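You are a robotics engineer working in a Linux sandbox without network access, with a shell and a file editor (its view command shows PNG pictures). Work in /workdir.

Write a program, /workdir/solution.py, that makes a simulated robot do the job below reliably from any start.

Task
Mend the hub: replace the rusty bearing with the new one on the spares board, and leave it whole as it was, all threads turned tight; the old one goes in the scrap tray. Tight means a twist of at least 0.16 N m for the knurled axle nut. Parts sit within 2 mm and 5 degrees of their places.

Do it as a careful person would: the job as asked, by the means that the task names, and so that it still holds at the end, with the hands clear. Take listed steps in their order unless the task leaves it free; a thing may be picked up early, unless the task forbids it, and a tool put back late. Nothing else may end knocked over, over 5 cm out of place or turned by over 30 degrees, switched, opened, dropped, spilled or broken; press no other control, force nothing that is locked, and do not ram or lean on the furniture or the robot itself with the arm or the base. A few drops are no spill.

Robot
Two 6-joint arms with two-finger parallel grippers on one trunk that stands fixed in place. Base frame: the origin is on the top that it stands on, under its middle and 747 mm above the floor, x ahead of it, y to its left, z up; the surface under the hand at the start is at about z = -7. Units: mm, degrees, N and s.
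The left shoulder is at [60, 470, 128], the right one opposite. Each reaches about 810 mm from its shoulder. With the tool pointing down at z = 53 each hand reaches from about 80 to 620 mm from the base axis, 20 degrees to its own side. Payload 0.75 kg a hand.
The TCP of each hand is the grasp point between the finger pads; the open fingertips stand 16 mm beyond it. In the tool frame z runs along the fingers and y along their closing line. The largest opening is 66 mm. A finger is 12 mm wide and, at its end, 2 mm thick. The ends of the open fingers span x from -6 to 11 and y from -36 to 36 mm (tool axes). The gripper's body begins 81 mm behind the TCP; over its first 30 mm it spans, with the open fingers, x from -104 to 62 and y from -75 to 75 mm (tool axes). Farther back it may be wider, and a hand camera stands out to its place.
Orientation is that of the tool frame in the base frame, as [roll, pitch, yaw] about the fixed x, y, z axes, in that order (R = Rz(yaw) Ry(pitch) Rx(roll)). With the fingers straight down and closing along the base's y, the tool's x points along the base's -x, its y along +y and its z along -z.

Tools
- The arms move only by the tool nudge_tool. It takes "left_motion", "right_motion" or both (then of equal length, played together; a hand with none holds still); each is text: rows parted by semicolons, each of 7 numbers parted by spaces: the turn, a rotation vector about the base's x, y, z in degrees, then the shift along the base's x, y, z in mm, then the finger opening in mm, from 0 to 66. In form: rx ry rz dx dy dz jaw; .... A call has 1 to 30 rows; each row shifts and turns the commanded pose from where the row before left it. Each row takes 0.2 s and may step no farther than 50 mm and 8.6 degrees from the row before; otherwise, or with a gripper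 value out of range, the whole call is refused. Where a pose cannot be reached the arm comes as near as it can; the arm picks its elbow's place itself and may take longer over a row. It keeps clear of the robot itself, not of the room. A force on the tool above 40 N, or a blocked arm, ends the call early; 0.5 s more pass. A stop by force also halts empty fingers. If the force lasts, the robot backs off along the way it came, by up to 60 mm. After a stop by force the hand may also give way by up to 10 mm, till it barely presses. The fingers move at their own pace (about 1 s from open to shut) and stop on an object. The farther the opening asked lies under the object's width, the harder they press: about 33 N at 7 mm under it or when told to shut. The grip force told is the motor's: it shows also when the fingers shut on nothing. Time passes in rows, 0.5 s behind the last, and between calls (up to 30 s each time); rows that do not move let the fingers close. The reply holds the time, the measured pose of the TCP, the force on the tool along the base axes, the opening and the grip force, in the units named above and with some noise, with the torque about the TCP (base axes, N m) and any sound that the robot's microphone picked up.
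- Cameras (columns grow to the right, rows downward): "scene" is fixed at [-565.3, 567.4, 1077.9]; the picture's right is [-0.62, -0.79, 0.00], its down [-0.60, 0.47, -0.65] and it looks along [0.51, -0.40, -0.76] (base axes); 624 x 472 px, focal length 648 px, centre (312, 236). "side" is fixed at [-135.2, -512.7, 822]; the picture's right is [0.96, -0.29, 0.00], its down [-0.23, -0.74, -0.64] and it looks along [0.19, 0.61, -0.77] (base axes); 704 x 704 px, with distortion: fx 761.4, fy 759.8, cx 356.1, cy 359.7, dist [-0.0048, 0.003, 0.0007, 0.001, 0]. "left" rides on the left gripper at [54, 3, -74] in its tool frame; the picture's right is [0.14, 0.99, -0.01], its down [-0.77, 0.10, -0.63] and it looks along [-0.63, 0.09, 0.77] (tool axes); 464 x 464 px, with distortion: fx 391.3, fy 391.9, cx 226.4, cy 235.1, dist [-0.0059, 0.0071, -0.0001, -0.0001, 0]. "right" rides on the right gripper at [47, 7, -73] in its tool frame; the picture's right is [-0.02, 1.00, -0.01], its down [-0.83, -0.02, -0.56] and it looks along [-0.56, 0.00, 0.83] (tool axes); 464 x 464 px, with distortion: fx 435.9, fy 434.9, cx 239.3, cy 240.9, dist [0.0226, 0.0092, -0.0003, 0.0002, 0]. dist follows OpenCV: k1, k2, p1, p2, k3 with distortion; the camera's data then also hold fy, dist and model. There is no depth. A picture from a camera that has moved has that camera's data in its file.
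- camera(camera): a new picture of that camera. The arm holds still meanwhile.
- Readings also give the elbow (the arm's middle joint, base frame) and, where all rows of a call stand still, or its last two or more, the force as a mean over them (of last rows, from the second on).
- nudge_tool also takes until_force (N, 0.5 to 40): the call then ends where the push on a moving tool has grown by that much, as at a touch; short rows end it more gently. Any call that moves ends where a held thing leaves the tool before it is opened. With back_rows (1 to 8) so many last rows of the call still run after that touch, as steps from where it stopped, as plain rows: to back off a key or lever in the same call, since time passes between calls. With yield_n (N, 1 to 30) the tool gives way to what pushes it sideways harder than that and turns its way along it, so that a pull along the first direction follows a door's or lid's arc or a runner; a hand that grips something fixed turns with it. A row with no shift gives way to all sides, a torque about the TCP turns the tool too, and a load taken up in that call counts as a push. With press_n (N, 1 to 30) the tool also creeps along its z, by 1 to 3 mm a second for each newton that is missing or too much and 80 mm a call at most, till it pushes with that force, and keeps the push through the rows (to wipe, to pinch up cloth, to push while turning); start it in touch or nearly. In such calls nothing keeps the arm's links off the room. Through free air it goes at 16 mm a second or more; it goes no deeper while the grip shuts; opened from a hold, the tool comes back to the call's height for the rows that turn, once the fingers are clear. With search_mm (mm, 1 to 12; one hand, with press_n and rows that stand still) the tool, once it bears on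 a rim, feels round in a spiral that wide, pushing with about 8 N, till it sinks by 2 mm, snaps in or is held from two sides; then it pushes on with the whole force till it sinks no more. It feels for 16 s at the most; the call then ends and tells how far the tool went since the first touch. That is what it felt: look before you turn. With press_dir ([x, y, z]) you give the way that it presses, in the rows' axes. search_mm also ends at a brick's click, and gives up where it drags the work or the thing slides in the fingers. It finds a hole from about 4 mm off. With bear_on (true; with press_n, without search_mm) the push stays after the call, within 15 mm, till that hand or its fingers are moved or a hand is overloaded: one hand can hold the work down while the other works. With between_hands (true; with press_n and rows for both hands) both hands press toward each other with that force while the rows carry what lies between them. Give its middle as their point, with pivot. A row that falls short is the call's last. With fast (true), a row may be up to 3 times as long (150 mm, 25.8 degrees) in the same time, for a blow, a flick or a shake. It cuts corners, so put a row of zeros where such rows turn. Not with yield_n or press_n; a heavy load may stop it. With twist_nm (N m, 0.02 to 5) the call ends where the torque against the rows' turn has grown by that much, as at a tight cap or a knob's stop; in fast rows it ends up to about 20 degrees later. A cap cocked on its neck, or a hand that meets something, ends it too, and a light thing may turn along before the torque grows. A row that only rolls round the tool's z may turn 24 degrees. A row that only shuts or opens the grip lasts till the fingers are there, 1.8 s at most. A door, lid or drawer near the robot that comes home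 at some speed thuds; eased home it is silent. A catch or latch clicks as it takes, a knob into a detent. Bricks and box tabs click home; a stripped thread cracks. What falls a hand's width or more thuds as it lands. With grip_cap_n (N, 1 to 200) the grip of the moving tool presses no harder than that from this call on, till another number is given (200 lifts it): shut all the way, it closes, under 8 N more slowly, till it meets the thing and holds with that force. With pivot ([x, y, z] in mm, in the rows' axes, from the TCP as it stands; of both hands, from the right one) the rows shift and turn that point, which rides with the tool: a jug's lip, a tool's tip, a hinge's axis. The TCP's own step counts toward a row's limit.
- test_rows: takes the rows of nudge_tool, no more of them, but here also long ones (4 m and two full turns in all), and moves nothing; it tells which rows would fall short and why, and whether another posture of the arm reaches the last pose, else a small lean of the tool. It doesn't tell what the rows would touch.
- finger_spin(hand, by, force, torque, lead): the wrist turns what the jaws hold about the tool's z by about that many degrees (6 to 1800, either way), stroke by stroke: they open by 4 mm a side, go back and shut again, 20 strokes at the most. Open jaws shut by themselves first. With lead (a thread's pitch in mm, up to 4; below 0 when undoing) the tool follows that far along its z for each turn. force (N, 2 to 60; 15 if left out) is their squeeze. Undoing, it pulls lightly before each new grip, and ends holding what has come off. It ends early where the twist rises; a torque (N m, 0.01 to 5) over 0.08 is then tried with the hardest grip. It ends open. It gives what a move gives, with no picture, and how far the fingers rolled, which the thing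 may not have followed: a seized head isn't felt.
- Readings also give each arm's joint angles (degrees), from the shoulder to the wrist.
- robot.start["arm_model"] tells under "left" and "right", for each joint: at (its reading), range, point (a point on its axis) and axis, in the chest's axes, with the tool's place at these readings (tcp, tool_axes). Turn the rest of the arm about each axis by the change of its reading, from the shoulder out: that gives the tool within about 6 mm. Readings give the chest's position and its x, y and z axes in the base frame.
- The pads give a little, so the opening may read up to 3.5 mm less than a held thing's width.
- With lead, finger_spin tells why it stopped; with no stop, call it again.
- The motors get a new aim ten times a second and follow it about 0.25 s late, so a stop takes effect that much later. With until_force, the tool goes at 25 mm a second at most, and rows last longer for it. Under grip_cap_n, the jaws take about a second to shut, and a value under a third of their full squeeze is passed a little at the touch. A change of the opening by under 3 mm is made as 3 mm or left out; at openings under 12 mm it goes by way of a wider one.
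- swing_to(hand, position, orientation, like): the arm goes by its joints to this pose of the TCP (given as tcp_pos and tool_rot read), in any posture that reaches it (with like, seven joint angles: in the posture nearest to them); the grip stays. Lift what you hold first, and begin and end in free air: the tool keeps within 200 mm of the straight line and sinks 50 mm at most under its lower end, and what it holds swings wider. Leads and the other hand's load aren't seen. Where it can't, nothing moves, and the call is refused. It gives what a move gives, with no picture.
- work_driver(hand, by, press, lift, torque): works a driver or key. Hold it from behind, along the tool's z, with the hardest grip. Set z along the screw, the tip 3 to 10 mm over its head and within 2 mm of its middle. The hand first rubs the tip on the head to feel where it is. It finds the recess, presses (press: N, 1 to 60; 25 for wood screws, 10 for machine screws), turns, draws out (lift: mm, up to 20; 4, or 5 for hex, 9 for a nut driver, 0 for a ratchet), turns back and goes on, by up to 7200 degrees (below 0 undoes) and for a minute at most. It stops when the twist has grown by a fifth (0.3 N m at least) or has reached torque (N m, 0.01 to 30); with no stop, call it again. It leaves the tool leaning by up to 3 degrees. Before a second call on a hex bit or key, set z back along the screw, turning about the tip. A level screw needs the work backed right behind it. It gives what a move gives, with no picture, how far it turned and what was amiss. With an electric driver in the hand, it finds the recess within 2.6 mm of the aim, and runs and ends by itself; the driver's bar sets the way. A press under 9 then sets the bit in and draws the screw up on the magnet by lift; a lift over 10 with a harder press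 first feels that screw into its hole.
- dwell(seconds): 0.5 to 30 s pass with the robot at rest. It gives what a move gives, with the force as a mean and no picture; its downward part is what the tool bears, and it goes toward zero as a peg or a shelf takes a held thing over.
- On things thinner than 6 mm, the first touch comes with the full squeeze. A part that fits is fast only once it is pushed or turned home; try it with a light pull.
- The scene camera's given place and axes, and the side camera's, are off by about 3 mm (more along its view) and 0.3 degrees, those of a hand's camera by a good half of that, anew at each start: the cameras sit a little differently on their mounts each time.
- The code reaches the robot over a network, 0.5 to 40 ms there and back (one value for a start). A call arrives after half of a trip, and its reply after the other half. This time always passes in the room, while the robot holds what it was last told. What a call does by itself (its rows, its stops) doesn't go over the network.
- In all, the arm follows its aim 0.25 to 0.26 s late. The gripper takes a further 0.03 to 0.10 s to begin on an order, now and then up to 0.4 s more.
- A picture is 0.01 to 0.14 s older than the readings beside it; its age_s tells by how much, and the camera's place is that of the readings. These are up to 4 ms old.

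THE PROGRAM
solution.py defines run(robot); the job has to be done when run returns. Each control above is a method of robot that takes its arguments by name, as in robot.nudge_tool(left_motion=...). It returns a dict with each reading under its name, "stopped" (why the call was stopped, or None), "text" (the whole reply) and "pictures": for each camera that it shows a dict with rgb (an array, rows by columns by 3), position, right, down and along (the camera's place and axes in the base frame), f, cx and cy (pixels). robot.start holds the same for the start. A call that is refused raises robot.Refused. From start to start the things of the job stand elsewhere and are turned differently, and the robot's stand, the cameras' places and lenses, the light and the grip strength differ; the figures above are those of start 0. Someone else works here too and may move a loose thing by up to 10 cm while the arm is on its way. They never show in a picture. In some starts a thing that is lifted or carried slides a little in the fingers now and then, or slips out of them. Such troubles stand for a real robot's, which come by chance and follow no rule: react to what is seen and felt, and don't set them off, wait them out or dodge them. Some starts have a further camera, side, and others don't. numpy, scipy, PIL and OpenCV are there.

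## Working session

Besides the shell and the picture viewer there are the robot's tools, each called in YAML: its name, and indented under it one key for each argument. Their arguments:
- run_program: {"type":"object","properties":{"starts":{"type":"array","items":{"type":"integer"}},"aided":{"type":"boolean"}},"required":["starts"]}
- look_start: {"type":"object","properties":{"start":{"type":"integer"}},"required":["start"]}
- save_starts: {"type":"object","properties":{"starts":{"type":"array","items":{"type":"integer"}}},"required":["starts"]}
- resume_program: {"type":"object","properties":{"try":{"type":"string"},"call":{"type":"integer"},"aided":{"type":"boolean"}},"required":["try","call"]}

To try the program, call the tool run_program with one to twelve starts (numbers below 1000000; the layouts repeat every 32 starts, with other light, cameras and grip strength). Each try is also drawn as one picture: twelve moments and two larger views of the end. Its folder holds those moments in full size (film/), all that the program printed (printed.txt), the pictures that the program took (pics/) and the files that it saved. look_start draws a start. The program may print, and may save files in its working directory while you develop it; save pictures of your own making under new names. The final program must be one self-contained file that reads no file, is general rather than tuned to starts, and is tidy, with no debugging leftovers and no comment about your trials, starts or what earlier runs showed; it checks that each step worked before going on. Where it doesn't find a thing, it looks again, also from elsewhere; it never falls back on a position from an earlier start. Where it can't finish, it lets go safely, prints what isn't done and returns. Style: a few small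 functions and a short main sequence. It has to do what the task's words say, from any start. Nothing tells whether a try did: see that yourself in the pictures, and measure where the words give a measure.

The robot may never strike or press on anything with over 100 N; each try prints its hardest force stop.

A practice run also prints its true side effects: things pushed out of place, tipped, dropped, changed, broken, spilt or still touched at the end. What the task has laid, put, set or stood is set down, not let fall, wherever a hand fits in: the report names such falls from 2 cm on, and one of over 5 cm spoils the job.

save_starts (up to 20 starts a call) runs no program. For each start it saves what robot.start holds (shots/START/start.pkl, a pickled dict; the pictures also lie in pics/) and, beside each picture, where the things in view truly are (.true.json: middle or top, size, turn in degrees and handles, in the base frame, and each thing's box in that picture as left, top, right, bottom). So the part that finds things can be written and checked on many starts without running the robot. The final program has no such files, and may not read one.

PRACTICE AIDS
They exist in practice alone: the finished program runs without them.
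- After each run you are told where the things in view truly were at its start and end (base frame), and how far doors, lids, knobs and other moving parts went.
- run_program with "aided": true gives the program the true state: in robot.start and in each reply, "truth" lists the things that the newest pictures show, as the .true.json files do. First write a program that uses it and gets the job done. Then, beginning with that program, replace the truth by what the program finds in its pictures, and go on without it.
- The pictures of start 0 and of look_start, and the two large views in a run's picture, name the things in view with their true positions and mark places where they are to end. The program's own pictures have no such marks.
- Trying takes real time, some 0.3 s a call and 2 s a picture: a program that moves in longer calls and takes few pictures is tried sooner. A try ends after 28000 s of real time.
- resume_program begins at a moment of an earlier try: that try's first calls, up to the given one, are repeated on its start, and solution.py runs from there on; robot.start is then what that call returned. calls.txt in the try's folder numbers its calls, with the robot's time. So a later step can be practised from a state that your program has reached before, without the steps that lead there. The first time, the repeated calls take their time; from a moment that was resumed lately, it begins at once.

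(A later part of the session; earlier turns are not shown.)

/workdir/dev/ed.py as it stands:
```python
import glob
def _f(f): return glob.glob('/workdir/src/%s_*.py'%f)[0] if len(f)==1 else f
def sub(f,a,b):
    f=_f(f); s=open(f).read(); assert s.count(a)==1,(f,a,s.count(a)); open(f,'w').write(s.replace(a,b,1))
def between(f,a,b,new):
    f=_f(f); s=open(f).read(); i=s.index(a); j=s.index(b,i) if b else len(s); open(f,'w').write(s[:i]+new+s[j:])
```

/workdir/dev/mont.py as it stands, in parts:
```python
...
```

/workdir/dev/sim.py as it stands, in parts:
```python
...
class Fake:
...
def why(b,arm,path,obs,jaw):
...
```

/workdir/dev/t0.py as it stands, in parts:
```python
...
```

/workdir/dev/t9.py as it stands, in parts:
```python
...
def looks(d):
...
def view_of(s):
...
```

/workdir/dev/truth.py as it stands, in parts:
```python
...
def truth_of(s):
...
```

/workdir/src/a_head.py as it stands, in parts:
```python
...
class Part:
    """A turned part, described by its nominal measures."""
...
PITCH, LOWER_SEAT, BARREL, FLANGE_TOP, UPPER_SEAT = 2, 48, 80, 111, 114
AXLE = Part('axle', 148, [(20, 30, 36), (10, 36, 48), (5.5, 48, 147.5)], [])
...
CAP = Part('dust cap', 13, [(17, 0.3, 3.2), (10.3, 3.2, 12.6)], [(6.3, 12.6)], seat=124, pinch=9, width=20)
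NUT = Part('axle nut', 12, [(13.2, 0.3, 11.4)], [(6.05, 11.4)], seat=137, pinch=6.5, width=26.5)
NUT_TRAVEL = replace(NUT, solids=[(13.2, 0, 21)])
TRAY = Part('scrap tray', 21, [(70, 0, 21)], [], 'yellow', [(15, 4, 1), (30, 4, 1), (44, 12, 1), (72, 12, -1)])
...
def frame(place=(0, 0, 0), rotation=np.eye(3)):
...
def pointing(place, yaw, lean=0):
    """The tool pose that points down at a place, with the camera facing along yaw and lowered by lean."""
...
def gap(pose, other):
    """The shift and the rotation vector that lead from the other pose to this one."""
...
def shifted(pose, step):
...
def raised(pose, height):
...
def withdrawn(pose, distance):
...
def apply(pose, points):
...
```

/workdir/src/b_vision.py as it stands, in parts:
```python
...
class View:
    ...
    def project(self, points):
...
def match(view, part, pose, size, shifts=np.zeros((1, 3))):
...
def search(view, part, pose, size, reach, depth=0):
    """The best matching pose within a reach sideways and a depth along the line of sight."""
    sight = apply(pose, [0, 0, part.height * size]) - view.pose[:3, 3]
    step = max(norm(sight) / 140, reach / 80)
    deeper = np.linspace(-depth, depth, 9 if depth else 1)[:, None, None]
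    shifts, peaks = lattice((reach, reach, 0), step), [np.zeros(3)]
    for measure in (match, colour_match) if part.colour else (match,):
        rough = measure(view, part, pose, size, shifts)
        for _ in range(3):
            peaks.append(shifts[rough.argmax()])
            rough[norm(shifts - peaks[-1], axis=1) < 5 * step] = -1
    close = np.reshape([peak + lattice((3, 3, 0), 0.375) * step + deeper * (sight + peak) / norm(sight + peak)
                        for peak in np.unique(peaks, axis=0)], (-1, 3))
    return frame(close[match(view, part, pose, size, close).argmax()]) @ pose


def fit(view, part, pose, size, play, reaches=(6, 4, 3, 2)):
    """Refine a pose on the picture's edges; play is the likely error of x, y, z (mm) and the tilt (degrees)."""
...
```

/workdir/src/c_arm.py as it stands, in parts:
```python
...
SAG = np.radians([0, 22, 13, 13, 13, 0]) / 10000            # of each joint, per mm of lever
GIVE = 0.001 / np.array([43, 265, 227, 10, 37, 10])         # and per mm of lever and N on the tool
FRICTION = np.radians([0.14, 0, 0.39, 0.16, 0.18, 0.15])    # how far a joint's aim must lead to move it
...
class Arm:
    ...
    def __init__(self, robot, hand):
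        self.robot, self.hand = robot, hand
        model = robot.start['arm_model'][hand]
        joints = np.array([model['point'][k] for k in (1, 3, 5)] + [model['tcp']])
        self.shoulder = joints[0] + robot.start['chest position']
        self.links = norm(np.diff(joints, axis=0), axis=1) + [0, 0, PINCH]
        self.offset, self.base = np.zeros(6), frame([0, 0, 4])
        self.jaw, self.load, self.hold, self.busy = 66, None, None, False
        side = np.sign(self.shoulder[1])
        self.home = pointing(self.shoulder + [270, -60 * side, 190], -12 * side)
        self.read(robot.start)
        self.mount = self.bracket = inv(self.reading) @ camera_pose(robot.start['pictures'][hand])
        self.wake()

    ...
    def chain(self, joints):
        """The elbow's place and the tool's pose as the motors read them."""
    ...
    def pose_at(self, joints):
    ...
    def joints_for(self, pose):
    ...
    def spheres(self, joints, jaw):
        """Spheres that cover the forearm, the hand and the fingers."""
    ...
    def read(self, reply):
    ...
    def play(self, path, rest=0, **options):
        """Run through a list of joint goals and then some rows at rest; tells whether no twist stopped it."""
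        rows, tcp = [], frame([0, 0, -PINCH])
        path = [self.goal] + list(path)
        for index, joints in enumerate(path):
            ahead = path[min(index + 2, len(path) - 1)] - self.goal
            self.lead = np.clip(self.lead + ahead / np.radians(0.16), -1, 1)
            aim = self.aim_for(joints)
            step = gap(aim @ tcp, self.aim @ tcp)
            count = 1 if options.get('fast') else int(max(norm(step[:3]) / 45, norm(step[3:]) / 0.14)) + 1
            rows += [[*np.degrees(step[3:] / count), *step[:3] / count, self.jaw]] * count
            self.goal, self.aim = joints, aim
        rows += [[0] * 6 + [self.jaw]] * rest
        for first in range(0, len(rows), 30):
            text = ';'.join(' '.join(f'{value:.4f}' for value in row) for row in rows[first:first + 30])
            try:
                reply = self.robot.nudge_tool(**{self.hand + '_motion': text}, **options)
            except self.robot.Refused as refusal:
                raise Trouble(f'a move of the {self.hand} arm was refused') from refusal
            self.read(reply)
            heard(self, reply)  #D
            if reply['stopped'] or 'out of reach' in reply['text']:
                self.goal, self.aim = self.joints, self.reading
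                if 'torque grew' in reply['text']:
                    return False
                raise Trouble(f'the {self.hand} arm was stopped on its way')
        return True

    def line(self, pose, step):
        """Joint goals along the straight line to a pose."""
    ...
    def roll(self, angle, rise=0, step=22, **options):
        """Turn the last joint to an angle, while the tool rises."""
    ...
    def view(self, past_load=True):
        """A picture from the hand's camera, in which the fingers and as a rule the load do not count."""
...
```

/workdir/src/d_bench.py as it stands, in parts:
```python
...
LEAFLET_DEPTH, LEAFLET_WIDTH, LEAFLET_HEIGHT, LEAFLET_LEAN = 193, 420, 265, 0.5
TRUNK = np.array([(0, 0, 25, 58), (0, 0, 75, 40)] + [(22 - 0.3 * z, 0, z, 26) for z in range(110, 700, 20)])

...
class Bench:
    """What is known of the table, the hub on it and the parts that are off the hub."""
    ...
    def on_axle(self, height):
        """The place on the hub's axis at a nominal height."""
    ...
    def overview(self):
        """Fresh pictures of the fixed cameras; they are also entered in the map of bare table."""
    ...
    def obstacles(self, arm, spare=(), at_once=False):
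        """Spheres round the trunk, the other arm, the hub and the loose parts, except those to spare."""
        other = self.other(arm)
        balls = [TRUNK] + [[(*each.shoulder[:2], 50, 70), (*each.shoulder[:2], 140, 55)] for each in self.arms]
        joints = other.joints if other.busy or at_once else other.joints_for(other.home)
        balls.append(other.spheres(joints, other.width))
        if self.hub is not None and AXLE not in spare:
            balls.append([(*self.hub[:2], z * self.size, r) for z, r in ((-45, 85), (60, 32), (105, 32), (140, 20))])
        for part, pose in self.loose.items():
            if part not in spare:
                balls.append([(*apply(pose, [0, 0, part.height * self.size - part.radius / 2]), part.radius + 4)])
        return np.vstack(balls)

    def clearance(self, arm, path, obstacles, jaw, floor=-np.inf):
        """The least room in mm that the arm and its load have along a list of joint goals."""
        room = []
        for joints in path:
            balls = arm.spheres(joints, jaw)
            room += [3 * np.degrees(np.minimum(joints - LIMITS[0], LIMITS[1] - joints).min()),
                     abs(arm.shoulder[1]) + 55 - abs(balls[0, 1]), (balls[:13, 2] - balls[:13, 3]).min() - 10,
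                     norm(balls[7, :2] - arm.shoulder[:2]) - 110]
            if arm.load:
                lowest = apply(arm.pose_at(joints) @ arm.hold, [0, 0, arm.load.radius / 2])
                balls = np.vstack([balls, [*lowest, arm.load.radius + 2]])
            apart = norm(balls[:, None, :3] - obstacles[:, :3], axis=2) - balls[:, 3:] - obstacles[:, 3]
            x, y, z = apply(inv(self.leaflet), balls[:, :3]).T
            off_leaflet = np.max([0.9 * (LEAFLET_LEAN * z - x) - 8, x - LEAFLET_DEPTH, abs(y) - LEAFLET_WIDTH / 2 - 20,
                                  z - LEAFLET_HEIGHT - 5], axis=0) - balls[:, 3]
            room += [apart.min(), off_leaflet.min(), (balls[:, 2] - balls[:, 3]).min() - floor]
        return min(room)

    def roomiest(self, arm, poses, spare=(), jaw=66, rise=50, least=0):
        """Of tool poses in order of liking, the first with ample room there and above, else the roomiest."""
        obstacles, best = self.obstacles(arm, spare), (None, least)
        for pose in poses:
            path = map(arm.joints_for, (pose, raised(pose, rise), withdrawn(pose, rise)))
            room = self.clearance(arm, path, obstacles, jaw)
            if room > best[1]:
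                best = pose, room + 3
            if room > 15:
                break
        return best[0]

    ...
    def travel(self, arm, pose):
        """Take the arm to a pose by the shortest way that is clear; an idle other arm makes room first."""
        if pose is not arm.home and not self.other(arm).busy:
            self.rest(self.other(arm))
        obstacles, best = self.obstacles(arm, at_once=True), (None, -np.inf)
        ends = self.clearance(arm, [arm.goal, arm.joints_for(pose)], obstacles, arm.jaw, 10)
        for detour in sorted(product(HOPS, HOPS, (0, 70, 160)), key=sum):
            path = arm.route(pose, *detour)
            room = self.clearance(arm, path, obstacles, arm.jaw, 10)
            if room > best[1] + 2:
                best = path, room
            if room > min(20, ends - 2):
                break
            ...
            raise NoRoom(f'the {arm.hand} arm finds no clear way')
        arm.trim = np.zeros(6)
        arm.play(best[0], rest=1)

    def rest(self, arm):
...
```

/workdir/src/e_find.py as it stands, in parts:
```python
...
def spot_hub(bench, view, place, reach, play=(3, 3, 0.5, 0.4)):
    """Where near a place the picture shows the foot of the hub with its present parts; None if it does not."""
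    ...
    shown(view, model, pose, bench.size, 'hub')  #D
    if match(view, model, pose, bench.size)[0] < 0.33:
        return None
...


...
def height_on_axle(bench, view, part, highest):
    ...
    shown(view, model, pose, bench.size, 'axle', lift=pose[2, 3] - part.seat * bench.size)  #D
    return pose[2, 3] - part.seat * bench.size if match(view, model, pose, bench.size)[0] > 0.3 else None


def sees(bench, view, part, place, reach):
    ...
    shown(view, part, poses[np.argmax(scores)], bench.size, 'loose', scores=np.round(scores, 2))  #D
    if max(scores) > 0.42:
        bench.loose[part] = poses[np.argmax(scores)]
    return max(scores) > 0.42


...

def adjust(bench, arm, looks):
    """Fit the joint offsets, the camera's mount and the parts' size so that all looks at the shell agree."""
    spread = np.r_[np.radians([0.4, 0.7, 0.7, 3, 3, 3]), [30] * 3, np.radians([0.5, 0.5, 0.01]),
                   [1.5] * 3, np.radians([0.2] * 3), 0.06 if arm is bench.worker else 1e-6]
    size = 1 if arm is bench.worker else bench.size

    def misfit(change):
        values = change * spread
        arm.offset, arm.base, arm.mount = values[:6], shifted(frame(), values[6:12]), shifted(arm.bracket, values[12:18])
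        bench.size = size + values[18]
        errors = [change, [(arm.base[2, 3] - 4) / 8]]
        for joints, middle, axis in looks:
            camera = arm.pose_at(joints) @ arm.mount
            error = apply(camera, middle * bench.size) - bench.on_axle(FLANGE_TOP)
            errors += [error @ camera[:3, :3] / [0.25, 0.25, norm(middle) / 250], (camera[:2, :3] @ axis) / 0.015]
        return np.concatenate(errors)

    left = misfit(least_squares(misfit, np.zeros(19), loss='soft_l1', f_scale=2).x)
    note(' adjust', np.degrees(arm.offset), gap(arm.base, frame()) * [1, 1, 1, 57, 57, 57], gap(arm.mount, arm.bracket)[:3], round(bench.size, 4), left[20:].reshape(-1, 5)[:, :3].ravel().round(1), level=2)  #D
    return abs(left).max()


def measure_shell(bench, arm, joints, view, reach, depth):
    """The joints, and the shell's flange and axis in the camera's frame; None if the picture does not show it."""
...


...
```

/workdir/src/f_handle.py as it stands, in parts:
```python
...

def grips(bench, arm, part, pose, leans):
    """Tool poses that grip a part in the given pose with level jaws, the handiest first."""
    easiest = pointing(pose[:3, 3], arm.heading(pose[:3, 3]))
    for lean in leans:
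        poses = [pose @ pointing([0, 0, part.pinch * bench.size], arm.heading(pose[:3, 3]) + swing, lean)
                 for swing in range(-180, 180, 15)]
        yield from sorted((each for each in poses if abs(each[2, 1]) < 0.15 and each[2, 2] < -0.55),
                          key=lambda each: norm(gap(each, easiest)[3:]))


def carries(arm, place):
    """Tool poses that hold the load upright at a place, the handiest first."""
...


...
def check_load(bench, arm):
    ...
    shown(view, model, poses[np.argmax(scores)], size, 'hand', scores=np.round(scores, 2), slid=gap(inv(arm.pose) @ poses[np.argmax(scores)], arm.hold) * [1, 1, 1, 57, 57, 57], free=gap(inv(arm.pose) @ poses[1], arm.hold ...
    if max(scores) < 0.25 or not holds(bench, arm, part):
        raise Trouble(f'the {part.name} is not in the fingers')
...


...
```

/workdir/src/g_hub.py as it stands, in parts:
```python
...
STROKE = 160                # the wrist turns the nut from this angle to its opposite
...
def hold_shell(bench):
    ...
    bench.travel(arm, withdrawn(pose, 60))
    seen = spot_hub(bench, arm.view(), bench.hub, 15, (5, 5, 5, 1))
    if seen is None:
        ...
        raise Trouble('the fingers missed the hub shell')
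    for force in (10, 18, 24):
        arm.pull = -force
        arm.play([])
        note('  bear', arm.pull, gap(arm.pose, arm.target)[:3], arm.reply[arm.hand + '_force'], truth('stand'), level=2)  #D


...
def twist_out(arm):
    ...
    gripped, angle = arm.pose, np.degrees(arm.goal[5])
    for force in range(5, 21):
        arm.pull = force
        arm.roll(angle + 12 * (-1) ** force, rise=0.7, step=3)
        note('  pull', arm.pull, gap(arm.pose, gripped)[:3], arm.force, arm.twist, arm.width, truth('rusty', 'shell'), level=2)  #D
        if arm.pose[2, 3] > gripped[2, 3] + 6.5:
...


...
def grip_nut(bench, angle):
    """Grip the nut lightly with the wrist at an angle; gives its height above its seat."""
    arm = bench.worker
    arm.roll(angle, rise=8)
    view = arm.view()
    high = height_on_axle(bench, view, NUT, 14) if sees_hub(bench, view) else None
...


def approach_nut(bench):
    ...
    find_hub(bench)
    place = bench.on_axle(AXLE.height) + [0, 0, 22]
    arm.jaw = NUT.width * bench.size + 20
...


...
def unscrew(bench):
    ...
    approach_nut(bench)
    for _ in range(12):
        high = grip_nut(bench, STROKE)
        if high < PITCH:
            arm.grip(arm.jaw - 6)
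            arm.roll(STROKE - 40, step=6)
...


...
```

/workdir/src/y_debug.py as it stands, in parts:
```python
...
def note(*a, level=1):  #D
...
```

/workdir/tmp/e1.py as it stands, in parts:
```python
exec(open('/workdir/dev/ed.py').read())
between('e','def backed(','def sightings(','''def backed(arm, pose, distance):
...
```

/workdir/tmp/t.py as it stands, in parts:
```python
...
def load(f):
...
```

```bash
cd /workdir && cat >> dev/sim.py <<'EOF'
def state(path,n=0):
    class U(pickle.Unpickler):
        def persistent_load(s,k): return Fake(n) if k=='robot' else globals().get(k,k)
    return U(open(path,'rb')).load()[0]
EOF
ls runs/039_start8/state*; cat > tmp/a.py <<'EOF'
exec(open('/workdir/dev/sim.py').read())
b=state('runs/039_start8/state461.pkl',8); a=b.worker
print([(p.name,q[:3,3]) for p,q in b.loose.items()], b.leaflet[:2,[0,3]].T, a.shoulder, truth_of(8).get('hub leaflet'))
part=[p for p in b.loose if p.name=='new bearing'][0]; obs=b.obstacles(a,[part,TRAY])
for pose in list(grips(b,a,part,frame([9,325,8]),(0,)))[:24:4]: why(b,a,[a.joints_for(raised(pose,z)) for z in (12,50)],obs,50)
EOF
python3 tmp/a.py; python3 -c "
from PIL import Image
im=Image.open('/workdir/runs/039_start8/film.png'); im.crop((50,600,590,1000)).save('/workdir/tmp/m.png')"
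```

```text
runs/039_start8/state182.pkl
runs/039_start8/state2.pkl
runs/039_start8/state230.pkl
runs/039_start8/state232.pkl
runs/039_start8/state24.pkl
runs/039_start8/state298.pkl
runs/039_start8/state361.pkl
runs/039_start8/state38.pkl
runs/039_start8/state461.pkl
runs/039_start8/state63.pkl
[('scrap tray', array([  70.8, -156. ,    0. ])), ('new bearing', array([ -5., 330.,   0.])), ('axle nut', array([172.3,  51.7,   3.2])), ('dust cap', array([  8. , 168.2,   0.2])), ('hub shell', array([-84.8, 191.3,   0.4])), ('spacer tube', array([236. ,  83.6,   2.6])), ('rusty bearing', array([  70.5, -159.7,    4.3]))] [[  -1.    -0.1]
 [-164.    84. ]] [ 60.  470.  127.9] None
    why left 1/2 -35 [-111.  -18.  137.    4.   60.   -1.] [  9. 325.  66.] ball 10 [ 60. 470. 140.  55.] 32 wrist 44
    why left 1/2 -35 [-111.  -18.  137.    4.   60.  -31.] [  9. 325.  66.] ball 10 [ 60. 470. 140.  55.] 39 wrist 44
    why left 1/2 -35 [-111.  -18.  137.    4.   60.   59.] [  9. 325.  66.] ball 9 [ 60. 470. 140.  55.] 34 wrist 44
    why left 1/2 -35 [-111.  -18.  137.    4.   60.  -91.] [  9. 325.  66.] ball 8 [ 60. 470. 140.  55.] 25 wrist 44
    why left 1/2 -35 [-111.  -18.  137.    4.   60. -121.] [  9. 325.  66.] ball 8 [ 60. 470. 140.  55.] 34 wrist 44
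    why left 1/2 -35 [-111.  -18.  137.    4.   60.  149.] [  9. 325.  66.] ball 12 [ 60. 470. 140.  55.] 21 wrist 44
```

View /workdir/tmp/m.png

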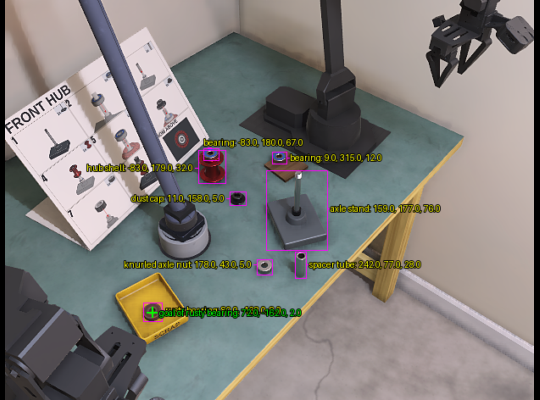

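```bash
cd /workdir && grep -h 'passed its limit' runs/039_start4/dbg.txt runs/0[12]*/dbg.txt 2>/dev/null | sed 's/the force on the tool passed its limit//; s/(the readings.*measured one//' | cut -c1-140 | head; cat > tmp/a.py <<'EOF'
exec(open('/workdir/dev/sim.py').read())
ims=[]
for n in (4,0,10,8,12,17):
    r=Fake(n); b=Bench(r); v=b.overview()[0]; im=np.ascontiguousarray(v.rgb.astype(np.uint8))
    for y in (-700,-600,-500,500,600,700):
        u=v.project(np.array([[-200,y,0],[600,y,0.]])).astype(int); cv2.line(im,tuple(u[0].tolist()),tuple(u[1].tolist()),(255,0,0) if abs(y)==600 else (0,0,255),1)
    for x in (500,600):
        u=v.project(np.array([[x,-700,0],[x,700,0.]])).astype(int); cv2.line(im,tuple(u[0].tolist()),tuple(u[1].tolist()),(255,0,255),1)
    ims.append(cv2.resize(im,(468,354)))
cv2.imwrite('tmp/m.png',np.vstack([np.hstack(ims[:3]),np.hstack(ims[3:])])[...,::-1])
EOF
python3 tmp/a.py
```

```text
322/444   ! right ['stopped in row 6 (right hand):  at 44 N '] [ 136.24 -557.36  210.27] [2.3, 2.5, 0.3]
19/24   ! left ['stops so far: 1, the hardest at 52 N', 'stopped in row 2 (left hand):  at 52 N '] [230.31 311.06   5.12] [-0.1, 2.5, -0.6]
20/25   ! left ['stops so far: 2, the hardest at 52 N', 'stopped in row 3 (left hand):  at 52 N '] [229.96 310.85   5.02] [-1.5, 0.7, -0.3]
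21/26   ! left ['stops so far: 3, the hardest at 55 N', 'stopped in row 3 (left hand):  at 55 N '] [229.73 310.62   4.62] [-2.8, 0.9, 6.8]
22/28   ! left ['stops so far: 4, the hardest at 55 N', 'stopped in row 3 (left hand):  at 51 N '] [229.47 310.49   4.61] [-4.0, 1.1, 7.3]
23/28   ! left ['stops so far: 5, the hardest at 55 N', 'stopped in row 3 (left hand):  at 49 N '] [229.13 310.39   4.61] [-0.9, -1.1, 1.2]
24/30   ! left ['stops so far: 6, the hardest at 55 N', 'stopped in row 3 (left hand):  at 53 N '] [228.79 310.24   4.52] [-2.5, 1.4, 6.5]
25/31   ! left ['stops so far: 7, the hardest at 55 N', 'stopped in row 4 (left hand):  at 40 N '] [228.77 310.22   4.52] [-1.9, 1.1, 5.9]
26/32   ! left ['stops so far: 8, the hardest at 55 N', 'stopped in row 4 (left hand):  at 40 N '] [228.15 309.75   4.52] [-2.5, 3.9, 7.4]
27/33   ! left ['stops so far: 9, the hardest at 55 N', 'stopped in row 3 (left hand):  at 44 N '] [227.79 309.48   4.42] [-1.5, 2.7, 7.9]
```

View /workdir/tmp/m.png

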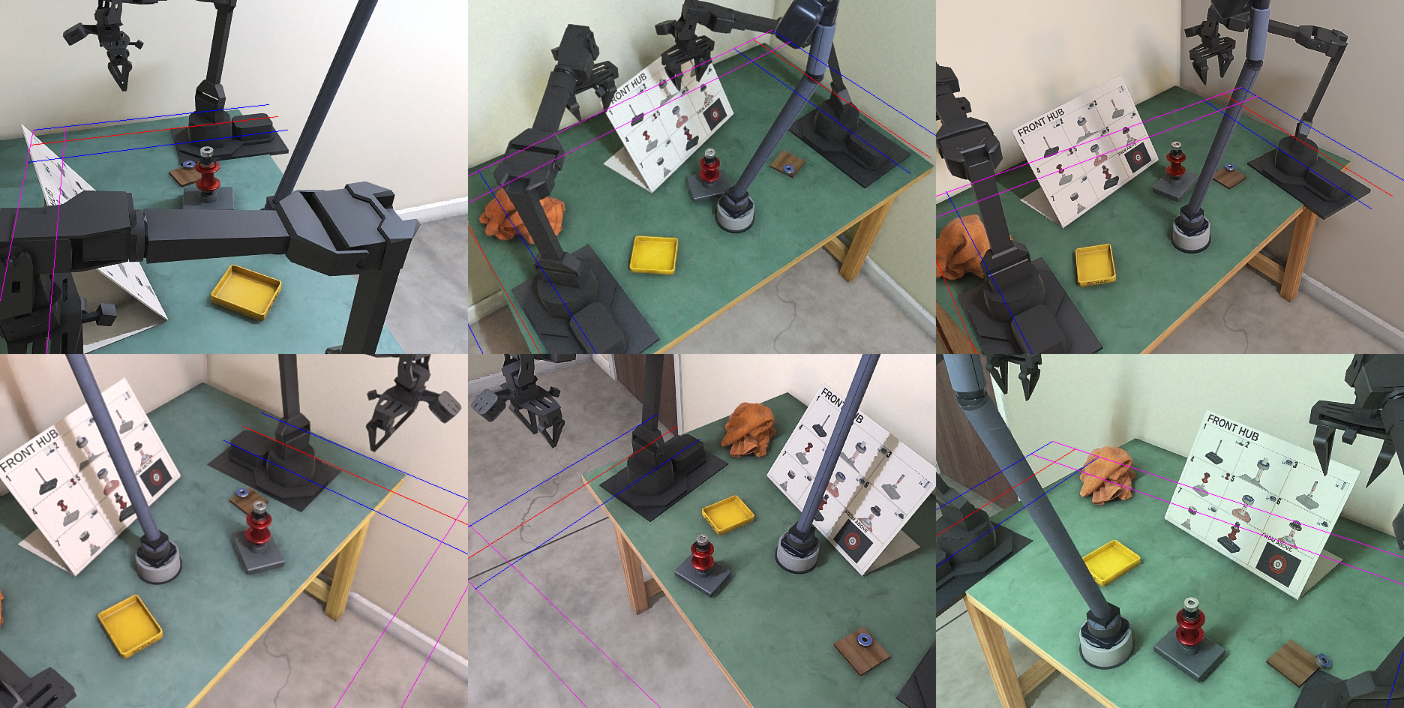

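```bash
cd /workdir && cat > tmp/a.py <<'EOF'
exec(open('/workdir/dev/sim.py').read())
b=state('runs/039_start8/state461.pkl',8); a=b.worker
R=a.pose_at(np.radians([-154,-8.5,138,31,67,-133]))[:3,:3]
def seg(p,u,v): t=np.clip((p-u)@(v-u)/((v-u)@(v-u)),0,1); return round(norm(p-u-t*(v-u))),round(t,2)
for p in ([-35.5,341.5,69.5],[-11.2,339,59.2],[-7.8,339,51.8],[0.4,327.7,40.6]):
    j=a.joints_for(frame(p,R)); e,_=a.chain(j); B=a.spheres(j,50)
    print(np.degrees(j).round(),[(k,B[k,:3].round(),'upper',seg(B[k,:3],a.shoulder,e),'fore',seg(B[k,:3],e,B[7,:3]),'sh',round(norm(B[k,:3]-a.shoulder))) for k in (12,)], [round(seg(B[k,:3],a.shoulder*[1,1,0],a.shoulder)[0]-B[k,3]) for k in range(5,21)])
print(a.base[:3,3])
EOF
python3 tmp/a.py
cat > dev/t16.py <<'EOF'
__name__='x'; exec(open('/workdir/dev/t9.py').read())
np.set_printoptions(precision=2,suppress=True,linewidth=200)
import collections; S=collections.defaultdict(list)
for d in sorted(glob.glob('/workdir/runs/'+sys.argv[1])):
    for s in looks(d):
        if d.endswith('039_start4') and s['n']>36: continue
        S[s['tag'],s['part']['name']].append(s['score'])
for k,v in sorted(S.items()): print(k,len(v),np.sort(v)[:7],round(np.median(v),2))
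EOF
python3 dev/t16.py '03[369]_*'
```

```text
[-157.   -6.  133.   29.   70. -134.] [(12, array([-29., 336., 223.]), 'upper', (169, np.float64(0.27)), 'fore', (114, np.float64(0.89)), 'sh', 187)] [145, 166, 188, 103, 193, 171, 167, 157, 118, 113, 118, 129, 186, 182, 178, 183]
[-154.   -8.  137.   31.   67. -132.] [(12, array([ -5., 333., 213.]), 'upper', (160, np.float64(0.22)), 'fore', (115, np.float64(0.91)), 'sh', 174)] [124, 144, 164, 81, 175, 150, 150, 144, 101, 99, 106, 118, 170, 169, 165, 172]
[-153.   -8.  139.   32.   65. -133.] [(12, array([ -2., 333., 206.]), 'upper', (157, np.float64(0.2)), 'fore', (116, np.float64(0.92)), 'sh', 169)] [120, 138, 158, 76, 172, 147, 145, 139, 99, 97, 104, 117, 168, 167, 164, 170]
[-149.   -6.  140.   34.   61. -132.] [(12, array([  7., 322., 194.]), 'upper', (162, np.float64(0.18)), 'fore', (117, np.float64(0.96)), 'sh', 171)] [119, 133, 150, 75, 174, 146, 146, 141, 102, 102, 110, 124, 172, 172, 169, 176]
[ 9.2 11.2  1.5]
('axle', 'axle nut') 85 [0.57 0.57 0.58 0.58 0.58 0.58 0.59] 0.66
('axle', 'dust cap') 5 [0.7  0.73 0.74 0.78 0.83] 0.74
('axle', 'hub shell') 2 [0.59 0.64] 0.62
('axle', 'new bearing') 4 [0.78 0.79 0.8  0.82] 0.8
('axle', 'rusty bearing') 3 [0.58 0.62 0.64] 0.62
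('axle', 'spacer tube') 1 [0.79] 0.79
('cal', 'hub shell') 192 [0.54 0.54 0.55 0.56 0.56 0.56 0.57] 0.69
('hand', 'axle nut') 17 [0.52 0.55 0.58 0.59 0.6  0.61 0.61] 0.62
('hand', 'dust cap') 24 [0.68 0.69 0.69 0.7  0.71 0.72 0.73] 0.75
('hand', 'hub shell') 11 [0.85 0.86 0.87 0.88 0.9  0.9  0.91] 0.9
('hand', 'new bearing') 20 [0.78 0.8  0.81 0.81 0.81 0.81 0.82] 0.85
('hand', 'rusty bearing') 23 [0.63 0.67 0.67 0.73 0.73 0.76 0.76] 0.77
('hand', 'spacer tube') 8 [0.56 0.65 0.7  0.72 0.77 0.8  0.81] 0.74
('hub', 'axle') 24 [0.58 0.58 0.63 0.63 0.64 0.65 0.65] 0.67
('hub', 'hub shell') 216 [0.18 0.19 0.19 0.2  0.23 0.24 0.4 ] 0.6
('loose', 'axle nut') 12 [0.58 0.6  0.6  0.64 0.65 0.65 0.65] 0.65
('loose', 'dust cap') 10 [0.69 0.75 0.75 0.75 0.78 0.78 0.8 ] 0.78
('loose', 'hub shell') 4 [0.5  0.62 0.78 0.81] 0.7
('loose', 'new bearing') 24 [0.87 0.89 0.9  0.9  0.9  0.9  0.9 ] 0.91
('loose', 'rusty bearing') 14 [0.79 0.79 0.81 0.82 0.83 0.84 0.85] 0.85
('loose', 'spacer tube') 2 [0.84 0.85] 0.84
```

```bash
cd /workdir && cat > tmp/e2.py <<'EOF'
exec(open('/workdir/dev/ed.py').read())
sub('a',"[(13.2, 0.3, 11.4)], [(6.05, 11.4)], seat=137","[(13.6, 0.3, 11.8)], [(6.3, 11.8)], seat=137")
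sub('a',"solids=[(13.2, 0, 21)]","solids=[(13.6, 0, 21)]")
sub('b',"< 5 * step] = -1","< 3.5 * step] = -1")
sub('c',"[43, 265, 227, 10, 37, 10]","[43, 265, 227, 37, 37, 10]")
# room: walls for the whole arm, larger pedestals and post
sub('d',"[(*each.shoulder[:2], 50, 70), (*each.shoulder[:2], 140, 55)]","[(*each.shoulder[:2], z, 80) for z in (50, 130)]")
sub('d',"(22 - 0.3 * z, 0, z, 26)","(22 - 0.3 * z, 0, z, 29)")
sub('d',"""                     abs(arm.shoulder[1]) + 55 - abs(balls[0, 1]), (balls[:13, 2] - balls[:13, 3]).min() - 10,
                     norm(balls[7, :2] - arm.shoulder[:2]) - 110]""","""                     abs(arm.shoulder[1]) + 100 - (abs(balls[:, 1]) + balls[:, 3]).max(),
                     (balls[:13, 2] - balls[:13, 3]).min() - 10, norm(balls[7, :2] - arm.shoulder[:2]) - 110]""")
# postures that fell short are not chosen again
sub('c',"self.offset, self.base = np.zeros(6), frame([0, 0, 4])","self.offset, self.base, self.barred = np.zeros(6), frame([0, 0, 4]), []")
sub('c',"""                if 'torque grew' in reply['text']:
""","""                self.barred += [self.joints] * ('out of reach' in reply['text'])
                if 'torque grew' in reply['text']:
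""")
sub('d',"""            path = map(arm.joints_for, (pose, raised(pose, rise), withdrawn(pose, rise)))
""","""            path = [arm.joints_for(each) for each in (pose, raised(pose, rise), withdrawn(pose, rise))]
            if any(norm(joints - barred) < 0.25 for joints, barred in product(path, arm.barred)):
                continue
""")
between('f','def grips(','def carries(','''def grips(bench, arm, part, pose, leans):
    """Tool poses that grip a part in the given pose with level jaws, the handiest first."""
    heading = arm.heading(pose[:3, 3])
    poses = (pose @ pointing([0, 0, part.pinch * bench.size], heading + swing, lean)
             for lean in leans for swing in range(-180, 180, 15))
    return sorted((each for each in poses if abs(each[2, 1]) < 0.15 and each[2, 2] < -0.55),
                  key=lambda each: norm(gap(each, pointing(pose[:3, 3], heading, leans[0]))[3:]))


''')
# the hub's place is fitted, not the arm's
between('e','def adjust(','def measure_shell(','''def adjust(bench, arm, looks):
    """Fit the joint offsets, the camera's mount and the hub's place and size so that all looks at it agree."""
    spread = np.r_[np.radians([0.4, 0.7, 0.7, 3, 3, 3]), 0.1, 0.1, 8, np.radians([0.5, 0.5, 0.01]),
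                   [1.5] * 3, np.radians([0.2] * 3), 100, 100, 0, 0.06 * (arm is bench.worker)]
    hub, size = bench.hub, 1 if arm is bench.worker else bench.size

    def misfit(change):
        values, errors = change * spread, [change]
        arm.offset, arm.base = values[:6], shifted(frame([0, 0, 4]), values[6:12])
        arm.mount, bench.hub, bench.size = shifted(arm.bracket, values[12:18]), hub + values[18:21], size + values[21]
        for joints, middle, axis in looks:
            camera = arm.pose_at(joints) @ arm.mount
            error = apply(camera, middle * bench.size) - bench.on_axle(FLANGE_TOP)
            errors += [error @ camera[:3, :3] / [0.25, 0.25, norm(middle) / 250], (camera[:2, :3] @ axis) / 0.015]
        return np.concatenate(errors)

    left = misfit(least_squares(misfit, np.zeros(len(spread)), loss='soft_l1', f_scale=2).x)
    note(' adjust', np.degrees(arm.offset), gap(arm.base, frame())[2:5] * [1, 57, 57], gap(arm.mount, arm.bracket)[:3], round(bench.size, 4), bench.hub[:2], round(abs(left).max(), 1), level=2)  #D
    return abs(left).max()


''')
sub('g',"seen = spot_hub(bench, arm.view(), bench.hub, 15, (5, 5, 5, 1))","seen = spot_hub(bench, arm.view(), bench.hub, 25, (5, 5, 5, 1))")
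sub('e',"if match(view, model, pose, bench.size)[0] < 0.33:","if match(view, model, pose, bench.size)[0] < (0.3 if base.colour else 0.5) - 0.2 * (reach < 10):")
sub('e',"match(view, model, pose, bench.size)[0] > 0.3 else None","match(view, model, pose, bench.size)[0] > 0.42 else None")
sub('e',"""    if max(scores) > 0.42:
        bench.loose[part] = poses[np.argmax(scores)]
    return max(scores) > 0.42""","""    if max(scores) > 0.46:
        bench.loose[part] = poses[np.argmax(scores)]
    return max(scores) > 0.46""")
sub('f',"if max(scores) < 0.25 or not holds","if max(scores) < 0.33 or not holds")
sub('g',"""    for _ in range(12):
        high = grip_nut(bench, STROKE)
        if high < PITCH:
""","""    for stroke in range(12):
        high = grip_nut(bench, STROKE)
        if stroke == 0:
""")
sub('g',"""    arm.roll(angle, rise=8)
""","""    arm.trim = np.zeros(6)
    arm.roll(angle, rise=13)
""")
sub('g',"place = bench.on_axle(AXLE.height) + [0, 0, 22]","place = bench.on_axle(AXLE.height) + [0, 0, 20]")
sub('g',"""    for force in (10, 18, 24):
        arm.pull = -force
        arm.play([])
""","""    while arm.force < 19 and arm.pull > -28:
        arm.pull -= 4
        arm.play([], rest=2)
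""")
sub('g',"""    for force in range(5, 21):
        arm.pull = force
        arm.roll(angle + 12 * (-1) ** force, rise=0.7, step=3)
""","""    for stroke in range(22):
        arm.pull = 5 + 0.7 * stroke
        arm.roll(angle + 8 * (-1) ** stroke, rise=0.5, step=3)
""")
EOF
python3 tmp/e2.py
cat > dev/t17.py <<'EOF'
__name__='x'; exec(open('/workdir/dev/t9.py').read())
np.set_printoptions(precision=2,suppress=True,linewidth=200)
L=[(d,s) for d in sorted(glob.glob('/workdir/runs/03[139]_*')) for s in looks(d) if s['tag']=='hub' and s['part']['name']=='axle' and s['score']>.55]
L=[l for l in L if not ('start24' in l[0] and l[1]['n']>60)]
rng=np.random.default_rng(0)
for name,sol in (('old',[(5.5,48,147.5)]),('a',[(5.5,48,137),(6,137,147.2)]),('b',[(5.5,48,137),(5.9,137,147.5)]),('c',[(5.5,48,136),(5.9,136,147.2)]),('d',[(5.6,48,138),(5.9,138,147.2)])):
    out=[];S=[]
    for d,s in L:
        v=view_of(s); p=Part(**s['part']); m=replace(p,solids=p.solids[:2]+sol+p.solids[3:])
        q=fit(v,m,search(v,m,frame(s['pose'][:3,3]*[1,1,0]+[9,-7,0]),s['size'],30),s['size'],(3,3,.5,.4)); S.append(match(v,m,q,s['size'])[0])
        out.append('%.1f'%norm((apply(q,[0,0,148*s['size']])-apply(s['pose'],[0,0,148*s['size']]))[:2]))
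    print(name,*out,round(np.mean(S),3),round(min(S),2))
print([d.split('start')[1] for d,s in L])
EOF
python3 dev/t17.py
```

```text
old 0.0 0.0 0.0 0.0 0.0 0.0 0.0 0.0 0.0 0.0 0.0 0.0 0.0 0.7 0.0 0.0 0.1 0.0 0.1 0.0 0.0 0.0 0.0 0.0 0.3 0.1 0.0 0.0 0.661 0.58
a 0.1 0.5 0.4 0.1 0.4 0.4 0.1 0.6 0.4 0.3 0.4 0.1 2.7 2.9 0.7 0.4 0.4 0.4 0.2 0.4 0.5 0.3 0.3 0.1 0.3 0.5 0.3 0.1 0.666 0.54
b 0.2 0.5 0.6 0.0 0.4 0.5 0.1 0.6 0.5 0.3 0.4 0.1 2.4 2.8 0.5 0.5 0.4 0.5 0.2 0.5 0.6 0.4 0.4 0.1 0.4 0.5 0.4 0.1 0.665 0.53
c 0.2 0.5 0.1 0.0 0.4 0.2 0.1 0.3 0.2 0.3 0.1 0.1 0.6 2.5 0.6 0.4 0.4 0.2 0.2 0.1 0.3 0.2 0.2 0.2 0.1 0.5 0.1 0.0 0.662 0.55
d 0.3 0.5 0.8 0.2 0.5 0.8 0.1 0.8 0.7 0.4 0.9 0.2 3.6 0.7 3.7 0.7 0.5 0.8 0.1 0.9 0.8 0.6 0.6 0.3 0.6 0.5 0.7 0.1 0.661 0.54
['0', '0', '0', '0', '2', '2', '2', '0', '24', '24', '24', '24', '24', '24', '24', '3', '3', '3', '3', '3', '3', '3', '3', '3', '8', '8', '8', '8']
```

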